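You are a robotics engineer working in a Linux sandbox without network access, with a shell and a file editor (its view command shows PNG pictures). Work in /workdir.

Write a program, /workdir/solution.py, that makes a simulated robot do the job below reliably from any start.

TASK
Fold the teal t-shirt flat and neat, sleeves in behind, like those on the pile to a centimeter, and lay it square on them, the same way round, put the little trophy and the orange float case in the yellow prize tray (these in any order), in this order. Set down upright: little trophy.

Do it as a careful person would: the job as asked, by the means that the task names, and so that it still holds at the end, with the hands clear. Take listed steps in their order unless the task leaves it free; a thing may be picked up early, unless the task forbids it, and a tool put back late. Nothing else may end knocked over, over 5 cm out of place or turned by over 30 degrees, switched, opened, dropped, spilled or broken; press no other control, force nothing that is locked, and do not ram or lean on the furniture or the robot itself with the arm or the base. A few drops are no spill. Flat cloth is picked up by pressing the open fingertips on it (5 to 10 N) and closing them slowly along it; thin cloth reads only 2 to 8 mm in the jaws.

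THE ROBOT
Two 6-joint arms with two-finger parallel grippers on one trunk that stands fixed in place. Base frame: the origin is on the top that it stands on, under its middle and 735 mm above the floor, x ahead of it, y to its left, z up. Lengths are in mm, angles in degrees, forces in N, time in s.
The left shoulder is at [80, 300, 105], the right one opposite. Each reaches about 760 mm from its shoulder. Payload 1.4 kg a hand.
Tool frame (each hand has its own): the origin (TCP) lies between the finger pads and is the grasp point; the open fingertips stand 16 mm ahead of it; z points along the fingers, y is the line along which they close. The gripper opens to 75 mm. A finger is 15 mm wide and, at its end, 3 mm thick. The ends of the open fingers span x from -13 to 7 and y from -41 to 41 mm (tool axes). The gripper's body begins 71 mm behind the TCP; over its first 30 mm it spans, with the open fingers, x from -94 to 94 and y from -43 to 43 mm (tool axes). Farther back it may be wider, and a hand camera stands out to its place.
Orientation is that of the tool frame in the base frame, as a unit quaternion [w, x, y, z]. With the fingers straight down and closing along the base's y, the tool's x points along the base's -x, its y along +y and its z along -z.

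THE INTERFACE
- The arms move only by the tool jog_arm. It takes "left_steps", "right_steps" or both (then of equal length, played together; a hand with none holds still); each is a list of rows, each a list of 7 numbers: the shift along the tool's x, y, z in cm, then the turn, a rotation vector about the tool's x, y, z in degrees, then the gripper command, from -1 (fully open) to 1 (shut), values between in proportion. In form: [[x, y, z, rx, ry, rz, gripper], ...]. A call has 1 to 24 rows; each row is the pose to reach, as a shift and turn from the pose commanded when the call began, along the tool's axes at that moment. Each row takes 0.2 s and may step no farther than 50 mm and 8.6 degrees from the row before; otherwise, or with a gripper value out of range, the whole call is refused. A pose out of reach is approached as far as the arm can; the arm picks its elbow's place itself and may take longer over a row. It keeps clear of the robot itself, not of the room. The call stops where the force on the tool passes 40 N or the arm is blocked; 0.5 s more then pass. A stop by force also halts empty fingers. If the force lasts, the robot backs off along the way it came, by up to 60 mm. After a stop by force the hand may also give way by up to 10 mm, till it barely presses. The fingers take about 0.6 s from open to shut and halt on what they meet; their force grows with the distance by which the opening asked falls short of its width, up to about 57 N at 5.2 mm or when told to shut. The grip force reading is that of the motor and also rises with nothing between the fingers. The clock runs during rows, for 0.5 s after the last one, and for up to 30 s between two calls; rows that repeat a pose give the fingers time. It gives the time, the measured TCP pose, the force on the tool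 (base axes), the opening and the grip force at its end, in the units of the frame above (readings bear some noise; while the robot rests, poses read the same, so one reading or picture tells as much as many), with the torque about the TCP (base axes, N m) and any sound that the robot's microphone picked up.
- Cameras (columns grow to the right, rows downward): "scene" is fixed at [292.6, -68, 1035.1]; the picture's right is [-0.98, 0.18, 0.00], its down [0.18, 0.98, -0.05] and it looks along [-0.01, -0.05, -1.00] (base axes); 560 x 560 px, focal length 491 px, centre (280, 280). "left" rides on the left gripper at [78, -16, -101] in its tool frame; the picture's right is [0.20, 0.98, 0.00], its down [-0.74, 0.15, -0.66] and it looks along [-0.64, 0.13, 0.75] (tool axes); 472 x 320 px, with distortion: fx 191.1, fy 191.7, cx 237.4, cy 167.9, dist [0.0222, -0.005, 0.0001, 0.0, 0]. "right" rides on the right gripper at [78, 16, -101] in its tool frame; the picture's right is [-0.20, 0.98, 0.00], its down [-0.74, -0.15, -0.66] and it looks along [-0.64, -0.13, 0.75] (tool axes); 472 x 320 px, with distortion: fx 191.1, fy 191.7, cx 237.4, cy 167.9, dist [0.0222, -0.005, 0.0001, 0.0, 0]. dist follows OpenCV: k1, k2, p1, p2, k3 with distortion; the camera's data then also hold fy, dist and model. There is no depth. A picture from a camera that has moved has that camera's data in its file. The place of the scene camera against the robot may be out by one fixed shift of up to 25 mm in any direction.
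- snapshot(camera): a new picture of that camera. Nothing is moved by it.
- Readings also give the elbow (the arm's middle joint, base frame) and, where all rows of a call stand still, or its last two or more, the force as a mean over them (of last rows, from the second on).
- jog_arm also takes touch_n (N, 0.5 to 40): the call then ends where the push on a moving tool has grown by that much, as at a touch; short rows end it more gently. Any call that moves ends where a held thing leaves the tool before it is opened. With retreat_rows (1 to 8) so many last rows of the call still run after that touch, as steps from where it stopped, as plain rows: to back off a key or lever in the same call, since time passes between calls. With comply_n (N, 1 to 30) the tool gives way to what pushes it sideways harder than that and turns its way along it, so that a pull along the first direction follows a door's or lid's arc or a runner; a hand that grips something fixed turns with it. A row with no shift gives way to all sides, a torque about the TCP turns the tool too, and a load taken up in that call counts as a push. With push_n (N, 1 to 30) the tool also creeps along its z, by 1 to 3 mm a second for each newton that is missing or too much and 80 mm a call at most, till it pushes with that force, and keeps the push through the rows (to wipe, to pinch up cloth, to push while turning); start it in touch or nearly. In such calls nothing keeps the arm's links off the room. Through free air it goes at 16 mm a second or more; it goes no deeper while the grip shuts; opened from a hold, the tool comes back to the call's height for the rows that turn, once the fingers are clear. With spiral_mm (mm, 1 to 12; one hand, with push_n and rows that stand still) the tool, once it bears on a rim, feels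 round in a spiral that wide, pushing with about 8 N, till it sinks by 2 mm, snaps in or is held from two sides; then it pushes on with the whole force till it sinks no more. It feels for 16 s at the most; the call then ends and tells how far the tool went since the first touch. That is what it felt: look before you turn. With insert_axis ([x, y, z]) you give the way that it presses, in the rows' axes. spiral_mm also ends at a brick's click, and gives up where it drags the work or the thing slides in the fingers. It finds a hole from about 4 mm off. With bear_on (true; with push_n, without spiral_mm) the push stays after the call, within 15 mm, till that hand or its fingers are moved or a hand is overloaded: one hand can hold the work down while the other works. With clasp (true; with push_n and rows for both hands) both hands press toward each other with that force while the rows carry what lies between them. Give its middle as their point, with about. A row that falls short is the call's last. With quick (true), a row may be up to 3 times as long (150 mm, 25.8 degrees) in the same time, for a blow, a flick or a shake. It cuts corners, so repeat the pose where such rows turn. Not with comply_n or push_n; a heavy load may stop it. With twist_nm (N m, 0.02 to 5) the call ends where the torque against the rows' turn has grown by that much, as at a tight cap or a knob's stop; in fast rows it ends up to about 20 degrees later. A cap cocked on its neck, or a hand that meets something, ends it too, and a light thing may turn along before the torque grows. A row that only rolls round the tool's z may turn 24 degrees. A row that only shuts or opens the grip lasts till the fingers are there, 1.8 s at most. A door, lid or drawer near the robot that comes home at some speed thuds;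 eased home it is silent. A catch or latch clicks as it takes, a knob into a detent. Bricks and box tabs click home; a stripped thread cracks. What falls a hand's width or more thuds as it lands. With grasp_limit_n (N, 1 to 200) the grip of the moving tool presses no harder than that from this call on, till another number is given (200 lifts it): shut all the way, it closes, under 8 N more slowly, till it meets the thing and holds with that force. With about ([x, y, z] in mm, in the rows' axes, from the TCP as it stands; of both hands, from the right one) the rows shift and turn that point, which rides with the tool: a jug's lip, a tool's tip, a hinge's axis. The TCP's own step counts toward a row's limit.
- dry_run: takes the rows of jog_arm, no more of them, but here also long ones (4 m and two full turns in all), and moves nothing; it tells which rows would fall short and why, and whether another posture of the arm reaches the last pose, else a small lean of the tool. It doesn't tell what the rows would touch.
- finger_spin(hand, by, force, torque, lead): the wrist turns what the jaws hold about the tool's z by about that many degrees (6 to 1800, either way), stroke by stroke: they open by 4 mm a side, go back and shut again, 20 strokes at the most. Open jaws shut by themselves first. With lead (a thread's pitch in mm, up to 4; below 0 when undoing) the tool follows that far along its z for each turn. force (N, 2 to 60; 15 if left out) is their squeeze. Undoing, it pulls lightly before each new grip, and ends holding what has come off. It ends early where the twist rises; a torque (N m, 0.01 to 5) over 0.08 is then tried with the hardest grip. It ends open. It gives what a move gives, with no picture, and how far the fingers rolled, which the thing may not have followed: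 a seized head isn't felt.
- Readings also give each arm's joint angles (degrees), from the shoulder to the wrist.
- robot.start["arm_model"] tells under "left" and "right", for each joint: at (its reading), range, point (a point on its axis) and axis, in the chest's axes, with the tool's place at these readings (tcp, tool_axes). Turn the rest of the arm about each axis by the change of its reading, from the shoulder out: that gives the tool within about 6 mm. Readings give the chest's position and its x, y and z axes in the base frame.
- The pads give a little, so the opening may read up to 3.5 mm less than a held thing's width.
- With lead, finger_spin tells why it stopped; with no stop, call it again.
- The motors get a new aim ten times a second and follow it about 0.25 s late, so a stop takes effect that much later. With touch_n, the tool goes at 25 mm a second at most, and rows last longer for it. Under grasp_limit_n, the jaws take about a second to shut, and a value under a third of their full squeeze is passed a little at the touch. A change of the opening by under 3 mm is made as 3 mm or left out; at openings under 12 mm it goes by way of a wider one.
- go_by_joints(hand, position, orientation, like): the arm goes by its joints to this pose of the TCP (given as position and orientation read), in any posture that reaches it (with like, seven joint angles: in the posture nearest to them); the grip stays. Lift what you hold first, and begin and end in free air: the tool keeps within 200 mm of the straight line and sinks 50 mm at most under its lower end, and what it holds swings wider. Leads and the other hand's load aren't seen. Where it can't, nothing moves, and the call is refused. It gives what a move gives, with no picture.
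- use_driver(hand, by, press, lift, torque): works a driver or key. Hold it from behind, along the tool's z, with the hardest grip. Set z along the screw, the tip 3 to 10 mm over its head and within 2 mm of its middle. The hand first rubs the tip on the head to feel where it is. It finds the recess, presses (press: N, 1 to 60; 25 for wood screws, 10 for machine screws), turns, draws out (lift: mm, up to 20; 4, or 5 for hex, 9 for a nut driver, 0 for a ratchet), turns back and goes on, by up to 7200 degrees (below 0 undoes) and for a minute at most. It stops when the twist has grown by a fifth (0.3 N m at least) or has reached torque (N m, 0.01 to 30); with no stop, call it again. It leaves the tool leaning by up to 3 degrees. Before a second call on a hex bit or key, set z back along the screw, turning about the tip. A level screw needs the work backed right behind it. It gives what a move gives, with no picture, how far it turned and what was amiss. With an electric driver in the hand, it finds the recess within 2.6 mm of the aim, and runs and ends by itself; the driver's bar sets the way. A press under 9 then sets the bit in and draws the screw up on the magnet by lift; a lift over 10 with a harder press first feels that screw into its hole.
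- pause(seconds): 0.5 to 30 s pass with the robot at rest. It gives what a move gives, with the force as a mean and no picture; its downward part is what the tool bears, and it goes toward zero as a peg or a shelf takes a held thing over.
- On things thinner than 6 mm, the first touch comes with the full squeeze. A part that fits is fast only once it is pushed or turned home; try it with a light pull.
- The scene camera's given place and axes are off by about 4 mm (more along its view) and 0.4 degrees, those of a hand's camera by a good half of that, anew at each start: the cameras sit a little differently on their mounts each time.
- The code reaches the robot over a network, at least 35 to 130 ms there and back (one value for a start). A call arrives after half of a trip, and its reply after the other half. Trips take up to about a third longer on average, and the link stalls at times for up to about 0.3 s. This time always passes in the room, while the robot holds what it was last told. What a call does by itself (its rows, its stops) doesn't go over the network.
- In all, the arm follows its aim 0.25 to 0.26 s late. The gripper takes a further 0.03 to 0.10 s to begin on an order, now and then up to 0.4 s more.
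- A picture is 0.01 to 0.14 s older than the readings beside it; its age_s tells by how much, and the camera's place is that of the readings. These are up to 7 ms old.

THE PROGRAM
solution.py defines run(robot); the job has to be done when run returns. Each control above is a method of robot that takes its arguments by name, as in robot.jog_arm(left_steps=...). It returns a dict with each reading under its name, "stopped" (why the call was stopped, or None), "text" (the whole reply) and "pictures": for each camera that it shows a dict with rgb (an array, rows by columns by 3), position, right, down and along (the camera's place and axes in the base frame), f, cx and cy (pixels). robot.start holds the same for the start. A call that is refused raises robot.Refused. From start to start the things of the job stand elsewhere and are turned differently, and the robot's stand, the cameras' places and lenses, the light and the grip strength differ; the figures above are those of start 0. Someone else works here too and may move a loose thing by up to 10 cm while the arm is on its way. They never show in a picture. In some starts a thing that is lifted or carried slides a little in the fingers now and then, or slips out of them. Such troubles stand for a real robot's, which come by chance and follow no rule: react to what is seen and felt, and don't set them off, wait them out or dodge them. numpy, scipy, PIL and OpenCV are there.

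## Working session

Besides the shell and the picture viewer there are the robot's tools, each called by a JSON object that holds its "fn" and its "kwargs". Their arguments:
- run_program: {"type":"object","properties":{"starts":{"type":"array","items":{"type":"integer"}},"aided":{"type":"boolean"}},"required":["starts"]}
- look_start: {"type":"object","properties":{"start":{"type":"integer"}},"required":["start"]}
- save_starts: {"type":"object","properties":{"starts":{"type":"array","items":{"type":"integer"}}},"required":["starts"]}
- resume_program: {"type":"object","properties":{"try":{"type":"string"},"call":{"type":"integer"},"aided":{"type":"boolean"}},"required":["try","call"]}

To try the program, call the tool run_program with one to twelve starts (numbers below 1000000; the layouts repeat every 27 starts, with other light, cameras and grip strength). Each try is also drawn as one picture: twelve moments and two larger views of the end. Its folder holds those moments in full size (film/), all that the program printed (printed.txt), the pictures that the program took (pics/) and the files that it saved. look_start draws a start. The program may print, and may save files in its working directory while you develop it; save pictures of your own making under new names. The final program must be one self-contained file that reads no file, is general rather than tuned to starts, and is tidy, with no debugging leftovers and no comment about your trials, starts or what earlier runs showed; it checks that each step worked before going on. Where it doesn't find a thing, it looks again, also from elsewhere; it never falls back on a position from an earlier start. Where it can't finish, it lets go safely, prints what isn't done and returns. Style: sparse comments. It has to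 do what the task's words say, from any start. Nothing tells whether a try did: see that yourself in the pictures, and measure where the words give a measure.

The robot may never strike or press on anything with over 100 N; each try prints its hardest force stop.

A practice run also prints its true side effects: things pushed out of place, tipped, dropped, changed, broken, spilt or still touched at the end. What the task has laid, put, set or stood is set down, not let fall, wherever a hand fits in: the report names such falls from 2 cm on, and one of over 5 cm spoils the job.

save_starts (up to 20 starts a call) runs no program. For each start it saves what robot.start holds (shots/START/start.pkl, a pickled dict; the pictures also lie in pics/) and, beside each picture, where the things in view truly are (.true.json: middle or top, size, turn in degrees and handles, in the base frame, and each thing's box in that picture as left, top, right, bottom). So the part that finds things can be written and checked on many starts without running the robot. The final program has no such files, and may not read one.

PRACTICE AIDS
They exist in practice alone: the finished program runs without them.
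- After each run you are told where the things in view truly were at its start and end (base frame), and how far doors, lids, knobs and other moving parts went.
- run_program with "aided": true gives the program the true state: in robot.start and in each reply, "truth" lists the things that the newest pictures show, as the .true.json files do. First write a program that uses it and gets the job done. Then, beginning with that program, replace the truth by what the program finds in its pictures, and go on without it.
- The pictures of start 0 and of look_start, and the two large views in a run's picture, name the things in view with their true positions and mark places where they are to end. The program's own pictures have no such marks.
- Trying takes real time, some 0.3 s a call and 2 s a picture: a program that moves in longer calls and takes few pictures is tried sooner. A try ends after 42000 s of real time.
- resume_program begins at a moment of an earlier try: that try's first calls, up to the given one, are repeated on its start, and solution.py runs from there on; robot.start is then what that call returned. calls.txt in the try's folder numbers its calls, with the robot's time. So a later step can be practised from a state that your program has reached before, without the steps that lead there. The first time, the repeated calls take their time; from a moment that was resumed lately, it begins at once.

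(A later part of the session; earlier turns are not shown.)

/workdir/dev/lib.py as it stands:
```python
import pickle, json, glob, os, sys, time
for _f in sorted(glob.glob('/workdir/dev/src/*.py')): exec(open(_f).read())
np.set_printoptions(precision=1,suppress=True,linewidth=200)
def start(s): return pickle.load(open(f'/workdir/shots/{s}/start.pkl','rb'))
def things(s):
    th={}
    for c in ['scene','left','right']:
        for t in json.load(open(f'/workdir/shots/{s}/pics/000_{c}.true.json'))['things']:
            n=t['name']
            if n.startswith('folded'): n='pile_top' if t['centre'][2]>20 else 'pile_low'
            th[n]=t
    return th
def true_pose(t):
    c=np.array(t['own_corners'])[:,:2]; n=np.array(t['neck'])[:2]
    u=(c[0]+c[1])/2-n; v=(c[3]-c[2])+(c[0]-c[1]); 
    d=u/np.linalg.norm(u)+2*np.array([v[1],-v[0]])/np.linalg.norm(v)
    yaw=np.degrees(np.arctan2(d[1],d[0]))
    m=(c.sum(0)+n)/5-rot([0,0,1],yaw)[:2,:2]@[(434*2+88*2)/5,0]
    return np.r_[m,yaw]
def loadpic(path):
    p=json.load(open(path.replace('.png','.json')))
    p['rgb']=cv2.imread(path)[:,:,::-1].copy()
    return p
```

View /workdir/dev/o.png

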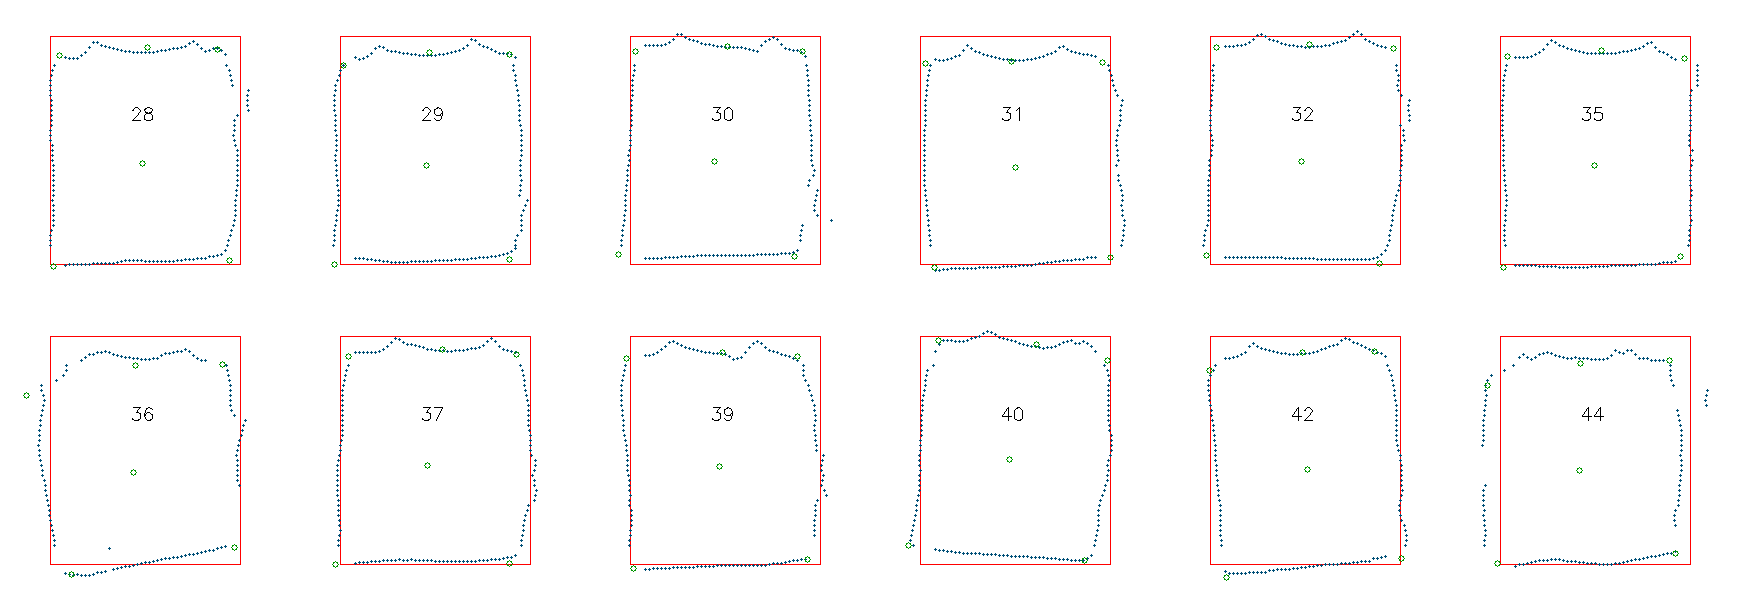

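```bash
cd /workdir; for s in 36 44; do grep -E "\] (goal|gaps|grips|track|over|REDO|pulls|held|fold )" runs/054_start$s/log.txt | sed -E 's/ +/ /g' | cut -c1-130; ls runs/054_start$s/v | grep -E "pleat|held|flap" | grep png | tr '\n' ' '; echo; done; grep -E "\] (search|close|grip |set|tray|into|in tray|trouble)" runs/054_start42/log.txt | sed -E 's/ +/ /g' | cut -c1-130; cat dev/mont.py; sed -n 5,30p dev/vw.py
```

```text
[176] goal [75. 55. 0.] 5.6805078717434405
[391] track [75.3 53.8 -0.5] 0.94
[499] gaps [1.5, 1.9]
[499] grips [238.5 148.3] ends [-37.5 32.7]
[598] track [81. 46.6 -1.2] 0.71 46.1
[687] track [84.5 41.4 0.1] 0.6 36.3
[770] track [85.5 40.5 0.3] 0.46 27.5
[821] track [86.4 40.1 0.6] 0.41 24.9
[821] over [nan nan nan nan nan 2.8 2.5 2.2 1.9 nan nan]
[821] over [nan nan nan nan nan 2.8 2.5 2.2 1.9 nan nan]
[821] pulls [6.3 4.2]
[854] track [86.6 40. 0.6] 0.41 24.9
[854] over [nan nan nan nan 2.5 2.5 2.1 2.1 1.3 0.3 nan]
[854] pulls [3.8 2.5]
[882] track [86.6 39.8 0.7] 0.41 24.8
[889] held [-43.5 28.1]
[955] track [86.5 41.7 0.4] 1.0
[955] fold -1 [-89.1 -90.7 -90.7 -89.7 -89.6 -90.4 -90.1 -89.3 -89. -88.5 -85.8 -83.7]
[955] goal [ 75. -55. 0.] 5.672342696470736
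[1108] track [ 78.7 -53.6 0.2] 0.98
[1208] gaps [1.9, 1.9]
[1208] grips [238. 147.8] ends [-39.5 21. ]
[1264] track [ 80.6 -47.4 -0.1] 0.49 32.5
[1311] track [ 85.7 -45.6 -0.6] 0.43 31.0
[1359] track [ 86.3 -43.6 -1.8] 0.33 29.6
[1398] track [ 86.2 -42.9 -2. ] 0.34 33.5
[1398] over [ nan nan nan nan -6.8 -7.8 -7.7 -8.6 -8.6 -8.7 -9. ]
[1398] REDO
[1552] track [ 83.6 -37. -2.6] 0.52 35.3
[1673] track [ 83.7 -37.4 -2.5] 0.46 32.3
[1765] track [ 91.1 -37.7 -2.5] 0.39 29.4
[1850] track [ 91.2 -35. -3.9] 0.35 31.6
[1905] track [ 89.4 -35.1 -3.8] 0.35 35.4
[1905] over [ nan nan nan nan 1.8 -3.9 -6.9 -7.7 -7.6 -8.5 -9. ]
[1905] REDO
[2090] track [ 86. -29.7 -4. ] 0.5 35.0
[2163] track [ 86.8 -30.5 -3.8] 0.46 33.3
[2226] track [ 94.4 -30.2 -4.4] 0.37 26.8
[2279] track [ 94.2 -27.9 -5.5] 0.36 33.5
[2330] track [ 92.4 -28. -5.3] 0.38 38.4
[2330] over [ nan nan nan nan 4.7 -2.7 -7. -7.6 -8.2 -8.9 -9.6]
[2330] pulls [4.7 0. ]
[2365] track [102.3 -29.5 -5.2] 0.34 35.5
[2365] over [ nan nan nan 4.1 -0.2 -7.1 -7.4 -8.3 -8.1 -9. -9.9]
[2365] pulls [0. 0.]
[2374] held [-42.5 18.9]
[2481] track [ 89.1 -29.3 -4.5] 0.81
[2481] fold 1 [92.4 94.4 92.7 89.3 86.2 79. 73.9 74.2 74.5 74.6 74.6 74.3]
[2637] gaps [2.3, 3.0]
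[2637] corners [19.7 95.2] [ 15.2 -87.4] grips [39.5 72.2] [ 35.5 -66. ] middle -5.8553025547031305
07_S_held.png 08_l_held.png 09_S_flap.png 10_l_flap.png 11_S_pleat.png 12_r_pleat.png 13_S_pleat.png 14_r_pleat.png 15_S_held.png 16_r_held.png 17_S_flap.png 18_r_flap.png 19_S_halfheld.png 
[173] goal [75. 55. 0.] 3.5447219893660327
[366] track [74.4 53.8 -1.3] 1.0
[463] gaps [1.5, 1.7]
[463] grips [239.1 147.4] ends [-38.1 33.6]
[563] track [79.9 45.3 -2. ] 0.59 35.0
[651] track [82.3 42. -1.2] 0.49 25.3
[721] track [83.2 41.2 -0.9] 0.42 22.2
[774] track [83.8 41.7 -0.8] 0.35 20.3
[774] over [nan nan nan nan nan nan 4.6 3.6 nan nan nan]
[774] over [nan nan nan nan nan nan 4.6 3.6 nan nan nan]
[774] pulls [8.5 7.2]
[808] track [83.8 41.6 -0.8] 0.35 19.5
[808] over [nan nan nan nan nan nan 2.9 1.6 0.5 nan nan]
[808] pulls [3.4 2.6]
[832] track [83.9 41.9 -0.8] 0.35 19.5
[839] held [-46. 25.7]
[902] track [84. 41.9 -0.8] 0.99
[902] fold -1 [-89.1 -90.7 -90.6 -90.6 -90.3 -91. -90.7 -90.3 -89.7 -88.8 -87.9 -87. ]
[902] goal [ 75. -55. 0.] 5.668533757918132
[1052] track [ 80. -53.6 0.4] 0.85
[1144] gaps [1.7, 1.7]
[1144] grips [238.6 149.6] ends [-41.1 17.3]
[1213] track [ 85.8 -47.2 -0.2] 0.45 32.3
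[1268] track [ 89.7 -42.2 -1.7] 0.5 40.3
[1348] track [ 91. -38.8 -2.6] 0.5 48.5
[1413] track [ 92.9 -35.3 -3.1] 0.18 19.0
[1413] over [ nan nan nan nan nan nan -2.8 -6.9 -10.5 nan -11.8]
[1413] REDO
[1568] track [ 98.2 -29.6 -5.1] 0.44 30.8
[1652] track [100.3 -27.1 -5.8] 0.48 36.0
[1721] track [102. -27.3 -5.2] 0.49 43.2
[1782] track [ 97.8 -29.9 -4.2] 0.39 38.1
[1827] track [108.7 -25.5 -5. ] 0.19 19.5
[1827] over [ nan nan nan nan nan nan -1.1 -5.1 -9.5 nan -13.5]
[1827] REDO
[1981] track [111.5 -15.4 -7.8] 0.46 31.8
[2051] track [113.4 -13.7 -8.1] 0.43 31.6
[2113] track [114. -15.4 -6.7] 0.45 42.0
[2162] track [105.5 -19.3 -5.2] 0.37 37.1
[2206] track [106.4 -9.8 -7.1] 0.16 17.0
[2206] over [ nan nan nan nan nan nan -1. -4.3 -8.5 -11.7 -12.7]
[2206] pulls [2.7 0. ]
[2236] track [106.4 -9.6 -7.2] 0.15 16.0
[2236] over [ nan nan nan nan nan nan -1.8 -5.2 -9.1 -12.6 -12.3]
[2236] pulls [0. 0.]
[2243] held [-48. 21.6]
[2346] track [105.7 -26.4 -3.3] 0.6
[2346] fold 1 [ 94.9 104.1 100.5 96.7 92.1 88.4 84.6 79.5 73.5 68.2 70.3 75.8]
[2483] gaps [2.1, 3.0]
[2483] corners [ 24. 104.6] [ 12. -75.3] grips [43.3 83.6] [ 31.9 -51. ] middle -11.51939458016178
07_S_held.png 08_l_held.png 09_S_flap.png 10_l_flap.png 11_S_pleat.png 12_r_pleat.png 13_S_pleat.png 14_r_pleat.png 15_S_held.png 16_r_held.png 17_S_flap.png 18_r_flap.png 19_S_halfheld.png 
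[154] search yellow prize tray [ 195.8 -431.8 87. ] 0.88 true [ 196. -431. 87.]
[154] search little trophy [ 480.3 -359.9 -16.5] 0.5 true [ 478. -362. 72.]
[154] search orange float case [ 378.1 -486.2 73. ] 0.83 true [ 377. -485. -107.]
[4096] search yellow prize tray [ 195.8 -431.8 87. ] 0.88 true [ 196. -431. 87.]
[4096] search little trophy [ 480.3 -359.9 -16.5] 0.5 true [ 478. -362. 72.]
[4097] search orange float case [ 378. -485.5 71.5] 0.85 true [ 377. -485. -107.]
[4107] close orange float case [ 376.2 -485.7 72.5] 0.87 true [ 377. -485. -107.]
[4113] close orange float case [ 376. -485.3 72.5] 0.86 true [ 377. -485. -107.]
[4136] grip orange float case [ 376. -485.3 3.1] gap 49.7 tilt 0.0
[4160] tray [ 194.2 -432.5 87. ] 0.87 0.85 true [ 196. -431. 87.]
[4183] set [-1.6 0.2 -0. ] 49.7
[4198] search yellow prize tray [ 196.2 -431.3 87. ] 0.62 true [ 196. -431. 87.]
[4209] into [ 194.3 -430.7 87. ] 0.75
[4212] in tray orange float case [ -2. -36.1] 0.74 true [ -1.4 -37.8]
[4213] in tray little trophy [35.9 31.3] 0.51 true [ 83.4 -279.7]
import cv2,sys,numpy as np
cols=int(sys.argv[1]); fs=sys.argv[2:]
ims=[]
for f in fs:
    im=cv2.imread(f)
    if im.shape[0]!=320: im=cv2.copyMakeBorder(cv2.resize(im,(320,320)),0,0,0,152,0)
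    cv2.putText(im,f.split('/')[-3][-11:]+' '+f.split('/')[-1][:-4],(5,312),0,0.5,(0,255,255),1); ims.append(im)
while len(ims)%cols: ims.append(ims[0]*0)
cv2.imwrite('/workdir/dev/o.png',np.vstack([np.hstack(ims[i:i+cols]) for i in range(0,len(ims),cols)]))
    v=View(dict(rgb=cv2.imread(f)[:,:,::-1].copy(),position=d['pos'],right=d['R'][:,0],down=d['R'][:,1],along=d['R'][:,2],f=d['f'][0],fy=d['f'][1],cx=d['c'][0]+.5,cy=d['c'][1]+.5,dist=d['k']))
    v.truth=d['truth']
    if '_S_' not in f: v.free[235:]=0
    return v
def ortho(v,x0,x1,y0,y1,res,z=2):
    im=v.top_view(v.rgb,np.arange(x1,x0,-res),np.arange(y1,y0,-res),z)[0][:,:,::-1].copy()
    for x in range(int(np.ceil(x0/50))*50,int(x1),50):
        for y in range(int(np.ceil(y0/50))*50,int(y1),50):
            im[min(int((x1-x)/res),im.shape[0]-1),min(int((y1-y)/res),im.shape[1]-1)]=(0,0,255) if x%100==0 and y%100==0 else (255,255,255)
    for x in range(int(np.ceil(x0/100))*100,int(x1),100): cv2.putText(im,str(x),(0,int((x1-x)/res)+4),0,0.35,(0,0,255))
    for y in range(int(np.ceil(y0/100))*100,int(y1),100): cv2.putText(im,str(y),(int((y1-y)/res)-10,im.shape[0]-3),0,0.35,(0,0,255))
    return im
def sheet(ims,cols,out='/workdir/dev/o.png'):
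    h=max(i.shape[0] for i in ims); w=max(i.shape[1] for i in ims)
    ims=[cv2.copyMakeBorder(i,0,h-i.shape[0],0,w-i.shape[1],0) for i in ims]
    while len(ims)%cols: ims.append(np.zeros_like(ims[0]))
    cv2.imwrite(out,np.vstack([np.hstack(ims[i:i+cols]) for i in range(0,len(ims),cols)]))
def label(im,f):
    cv2.putText(im,f.split('/')[-3].split('_')[1]+' '+os.path.basename(f)[:-4],(28,12),0,0.42,(0,255,255),1); return im
if __name__=='__main__' and len(sys.argv)>3:
    a=[float(x) for x in sys.argv[1].split(',')]; ims=[]
    for f in [f for f in sys.argv[3:] if f.endswith("png")]:
        if '_S_' in f: im=ortho(loadv(f),*a)
        else: im=cv2.imread(f)[0:230,105:385].copy()
        ims.append(label(im,f))
    sheet(ims,int(sys.argv[2]))
```

```bash
cd /workdir/runs; python3 ../dev/vw.py 40,580,-260,220,1.6,2 6 054_start36/v/{11_S_pleat,12_r_pleat,13_S_pleat,15_S_held,17_S_flap,18_r_flap}.png 054_start44/v/{11_S_pleat,12_r_pleat,13_S_pleat,15_S_held,17_S_flap,18_r_flap}.png $(ls 054_start31/v/*{held,flap}.png | grep -v half| sort | tail -4)  $(ls 054_start35/v/*{_held,flap}.png | sort | tail -4 | head -2); cp ../dev/o.png ../dev/o2.png; python3 ../dev/mont.py 2 054_start42/v/*into.png $(ls 054_start42/v/*survey.png | tail -1)
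```

```text
(no output)
```

View /workdir/dev/o2.png

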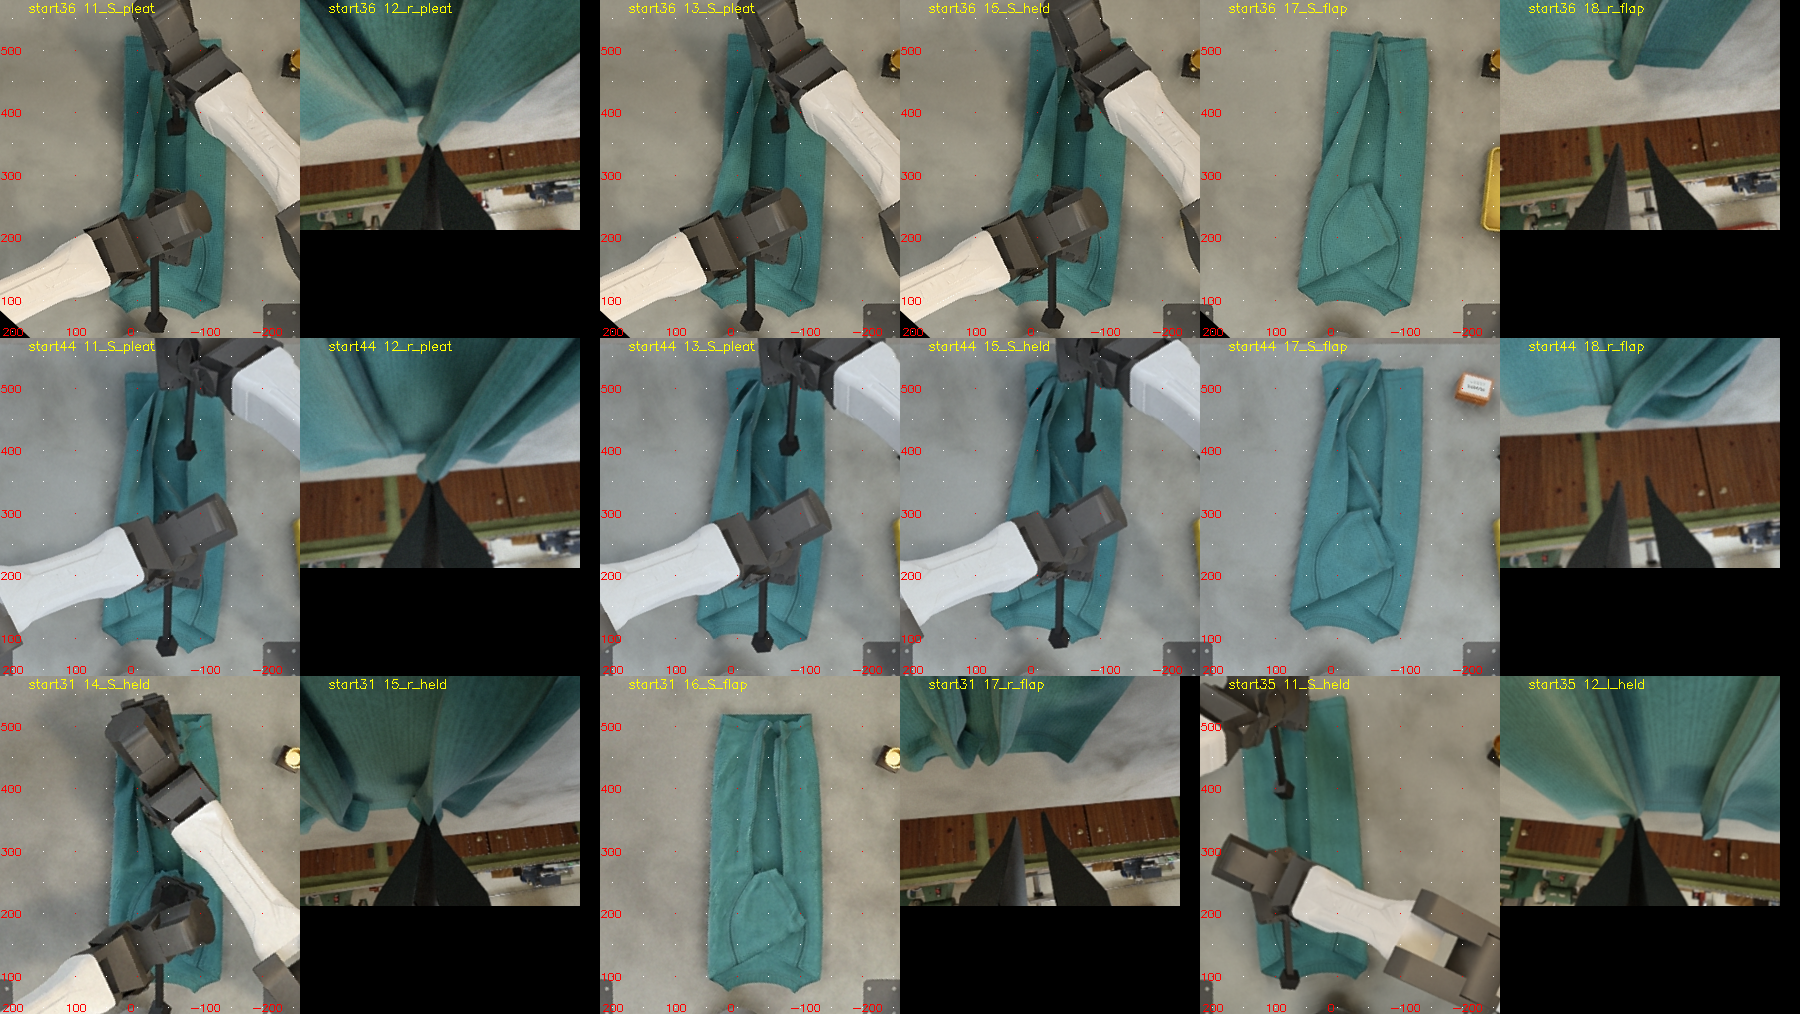

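View /workdir/dev/o.png

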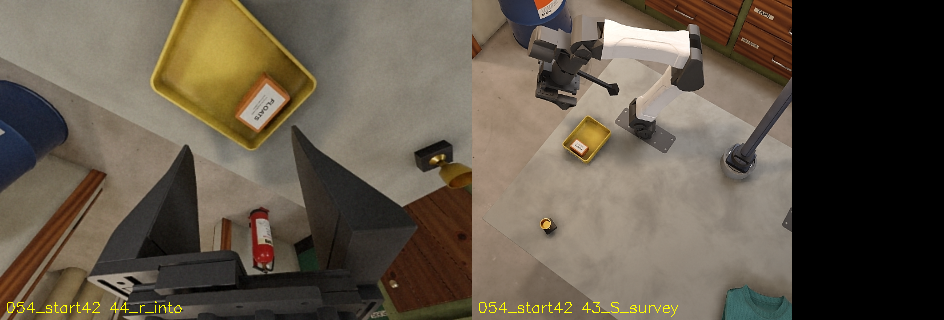

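```bash
cd /workdir; python3 dev/f2.py 045 051 052 054 | sed -E 's/^ *\/?//' | awk '{print}' | sort -k2,2 -s | cut -c1-140
```

```text
045_start12 s 1 e 38 ov nan sl  3, -8,-0.1 top 24 | s-1 e 32 ov  -5 sl  6,-15, 2.4 top 32 W [192. 171. 181. 176.] pk 44.0
045_start14 s 1 e 41 ov  -0 sl 12,-13, 2.3 top 22 | s-1 e 35 ov   7 sl  8,-13, 3.0 top 28 W [187. 190. 185. 177.] pk 34.0
045_start15 s 1 e 39 ov  -2 sl  8, -9, 0.3 top 23 | s-1 e 38 ov  12 sl 13,-14, 1.7 top 31 W [182. 186. 190. 186.] pk 38.0
045_start16 s 1 e 40 ov  -2 sl  5, -4,-0.2 top 23 | s-1 e 36 ov   4 sl  9,-13, 2.4 top 25 W [188. 189. 185. 176.] pk 35.0
045_start22 s 1 e 40 ov   8 sl  8,-12, 1.3 top 22 | s-1 e 34 ov   5 sl 15,-20, 3.9 top 31 W [186. 188. 189. 183.] pk 34.0
045_start24 s 1 e 41 ov  -3 sl  5, -8, 0.2 top 24 | s-1 e 37 ov nan sl 17,-20, 4.7 top 37 W [193. 192. 186. 176.] pk 32.0
045_start6 s 1 e 42 ov   6 sl  2, -9, 0.1 top 22 | s-1 e 31 ov   0 sl 17,-28, 6.5 top 29 W [187. 187. 188. 182.] pk 33.0
045_start7 s 1 e 42 ov   2 sl  6, -7,-1.6 top 23 | s-1 e 43 ov   9 sl 10,-22, 6.0 top 22 W [186. 188. 185. 182.] pk 38.0
051_start1 s 1 e 38 ov  -0 sl  4,-11, 0.1 top 21 | s-1 e 19 ov  12 sl 29,-34, 9.6 top 29 W [179. 180. 184. 179.] pk 35.0
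051_start11 s 1 e 42 ov   1 sl  4, -3,-2.0 top 32 | s-1 e 25 ov  18 sl 16,-19, 6.4 top 27 W [ nan 166. 165. 159.] pk 35.0
051_start13 s 1 e 37 ov   8 sl  6,-12, 1.1 top 20 | s-1 e 28 ov  10 sl 17,-24, 5.6 top 26 W [179. 184. 185. 178.] pk 33.0
051_start2 s 1 e 40 ov   1 sl  5, -8,-0.0 top 22 | s-1 e 32 ov nan sl 11,-19, 3.8 top 24 W [179. 182. 181. 175.] pk 31.0
051_start23 s 1 e 39 ov  -2 sl  8,-10, 0.9 top 22 | s-1 e 26 ov   8 sl 19,-19, 4.0 top 24 W [183. 183. 178. 170.] pk 32.0
051_start3 s 1 e 40 ov  -2 sl  7,-10,-1.3 top 36 | s-1 e 35 ov   6 sl 26,-29, 9.1 top 29 W [171. 176. 179. 175.] pk 35.0
051_start5 s 1 e 37 ov   5 sl  5, -7, 0.2 top 23 | s-1 e 39 ov   9 sl 10,-13, 1.2 top 25 W [182. 180. 182. 178.] pk 39.0
051_start8 s 1 e 38 ov nan sl  4,-10, 0.6 top 25 | s-1 e 35 ov   9 sl 16,-25, 6.3 top 23 W [180. 182. 182. 176.] pk 37.0
052_start11 s 1 e 34 ov   7 sl  9, -6,-1.4 top 26 | s-1 e 16 ov   3 sl  6,-15, 3.4 top 24 W [179. 180. 178. 174.] pk 32.0
052_start12 s 1 e 35 ov nan sl  4, -8, 0.1 top 20 | s-1 e 22 ov  -9 sl 14,-17, 1.7 top 34 W [169. 172. 164. 159.] pk 44.0
052_start14 s 1 e 31 ov   3 sl 10,-11, 1.5 top 23 | s-1 e 22 ov  11 sl 14,-11, 1.1 top 29 W [171. 177. 178. 176.] pk 35.0
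052_start16 s 1 e 31 ov  -2 sl  5, -5,-0.5 top 23 | s-1 e 22 ov   2 sl 18,-19, 5.1 top 24 W [178. 178. 175. 169.] pk 33.0
052_start22 s 1 e 34 ov -10 sl  6, -8, 0.1 top 31 | s-1 e 39 ov   5 sl 19,-16, 5.0 top 28 W [188. 180. 178. 173.] pk 37.0
052_start24 s 1 e 33 ov   0 sl  4, -6,-0.4 top 21 | s-1 e 26 ov nan sl  8,-12, 1.4 top 22 W [178. 177. 173. 166.] pk 33.0
052_start6 s 1 e 33 ov   5 sl  4,-13, 0.5 top 22 | s-1 e 28 ov  -1 sl 23,-25, 5.3 top 33 W [178. 178. 176. 170.] pk 38.0
052_start7 s 1 e 34 ov   4 sl  6, -8,-1.6 top 26 | s-1 e 24 ov   4 sl 19,-24, 5.5 top 26 W [175. 178. 178. 175.] pk 32.0
054_start28 s 1 e 32 ov   3 sl  6, -9, 0.1 top 22 | s-1 e 20 ov   3 sl 17,-25, 6.8 top 25 W [174. 178. 179. 174.] pk 33.0
054_start29 s 1 e 37 ov   6 sl  6, -4,-1.7 top 24 | s-1 e 26 ov   4 sl -2,-10, 1.6 top 27 W [175. 175. 171. 165.] pk 32.0
054_start30 s 1 e 36 ov   3 sl  6,-10,-1.3 top 29 | s-1 e 36 ov   6 sl 13,-16, 4.5 top 29 W [174. 175. 174. 161.] pk 32.0
054_start32 s 1 e 34 ov   3 sl 11,-14, 2.0 top 21 | s-1 e 19 ov   4 sl 23,-26, 7.5 top 25 W [175. 177. 179. 173.] pk 30.0
054_start35 s 1 e 33 ov  -1 sl 10,-12, 1.4 top 27 | s-1 e 23 ov   3 sl 25,-23, 6.1 top 28 W [174. 177. 176. 172.] pk 32.0
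054_start37 s 1 e 33 ov  -4 sl  6,-11, 0.5 top 21 | s-1 e 24 ov   5 sl 19,-24, 6.2 top 26 W [173. 176. 175. 169.] pk 34.0
054_start39 s 1 e 35 ov nan sl  6, -8,-1.6 top 27 | s-1 e 10 ov   2 sl 14,-24, 5.2 top 28 W [177. 176. 176. 177.] pk 35.0
054_start40 s 1 e 30 ov   1 sl  4, -9,-0.0 top 22 | s-1 e 25 ov   2 sl 10,-18, 3.6 top 24 W [172. 175. 175. 174.] pk 34.0
054_start42 s 1 e 34 ov   5 sl  8,-11, 0.6 top 23 | s-1 e 22 ov   5 sl 21,-16, 2.5 top 28 W [175. 175. 167. 161.] pk 35.0
045_start0 s-1 e 40 ov   4 sl  8, -8, 0.3 top 18 | s 1 e 30 ov   5 sl 17,-20, 4.6 top 25 W [184. 185. 182. 171.] pk 37.0
045_start20 s-1 e 40 ov  10 sl  6, -4,-0.9 top 24 | s 1 e 32 ov  -0 sl 18,-24, 6.9 top 27 W [188. 185. 182. 177.] pk 35.0
045_start21 s-1 e 38 ov   3 sl 15,-17, 2.7 top 20 | s 1 e 31 ov   1 sl  5,-12, 1.7 top 27 W [186. 187. 188. 178.] pk 38.0
045_start9 s-1 e 40 ov   1 sl 14,-14, 1.8 top 20 | s 1 e 33 ov  -0 sl  9,-20, 3.9 top 26 W [184. 186. 188. 182.] pk 38.0
051_start17 s-1 e 38 ov   2 sl 15,-14, 1.2 top 22 | s 1 e 27 ov   0 sl 11, -8, 0.8 top 27 W [185. 179. 178. 173.] pk 34.0
051_start19 s-1 e 38 ov   2 sl 21,-27, 5.2 top 18 | s 1 e 28 ov   4 sl  7,-11, 1.2 top 28 W [178. 181. 182. 181.] pk 30.0
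051_start26 s-1 e 38 ov   5 sl  9,-13, 1.0 top 19 | s 1 e 24 ov  -3 sl  8,-16, 3.7 top 28 W [184. 179. 173. 169.] pk 40.0
051_start4 s-1 e 41 ov  12 sl 14,-10,-1.2 top 24 | s 1 e 26 ov nan sl 15,-25, 6.6 top 26 W [185. 187. 183. 175.] pk 40.0
052_start0 s-1 e 34 ov   2 sl 12,-12, 1.1 top 20 | s 1 e 20 ov   5 sl  9, -6,-0.9 top 29 W [180. 179. 179. 174.] pk 33.0
052_start19 s-1 e 32 ov  12 sl  7,-16, 0.6 top 19 | s 1 e 39 ov   9 sl 11,-19, 3.6 top 27 W [174. 175. 176. 172.] pk 32.0
052_start20 s-1 e 34 ov   4 sl 11,-10, 0.7 top 19 | s 1 e 26 ov  -8 sl  3, -9, 0.8 top 31 W [176. 170. 164. 164.] pk 49.0
052_start9 s-1 e 34 ov   3 sl 10, -5,-2.0 top 19 | s 1 e 23 ov  -5 sl  6,-11, 1.6 top 31 W [187. 176. 164. 161.] pk 40.0
054_start31 s-1 e 41 ov   2 sl 26,-21, 1.8 top 29 | s 1 e 28 ov   0 sl  4, -8,-0.5 top 28 W [184. 176. 173. 158.] pk 35.0
054_start36 s-1 e 33 ov   2 sl 11,-12, 0.9 top 19 | s 1 e 21 ov  -8 sl 10,-24, 4.7 top 35 W [185. 169. 164. 160.] pk 44.0
054_start44 s-1 e 34 ov   4 sl 10,-12, 0.5 top 19 | s 1 e 17 ov  -7 sl 26,-27, 3.7 top 38 W [195. 179. 163. 158.] pk 42.0
```

```bash
cd /workdir/runs; python3 ../dev/vw.py 40,580,-260,220,1.6,2 6 $(for s in 28 30 35 42 36 44; do ls 054_start$s/v/*peel.png; done) $(for s in 28 30 35 42 36 44; do ls 054_start$s/v/*l_over.png | sort | head -1; done)  $(for s in 28 30 35 42 36 44; do ls 054_start$s/v/*l_over.png | sort | tail -1; done); cp ../dev/o.png ../dev/o2.png; python3 ../dev/mont.py 4 $(for s in 28 29 30 31 32 35 36 37 39 40 42 44; do ls 054_start$s/v/*l_packet.png | sort | tail -4 | head -1; done)
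```

```text
(no output)
```

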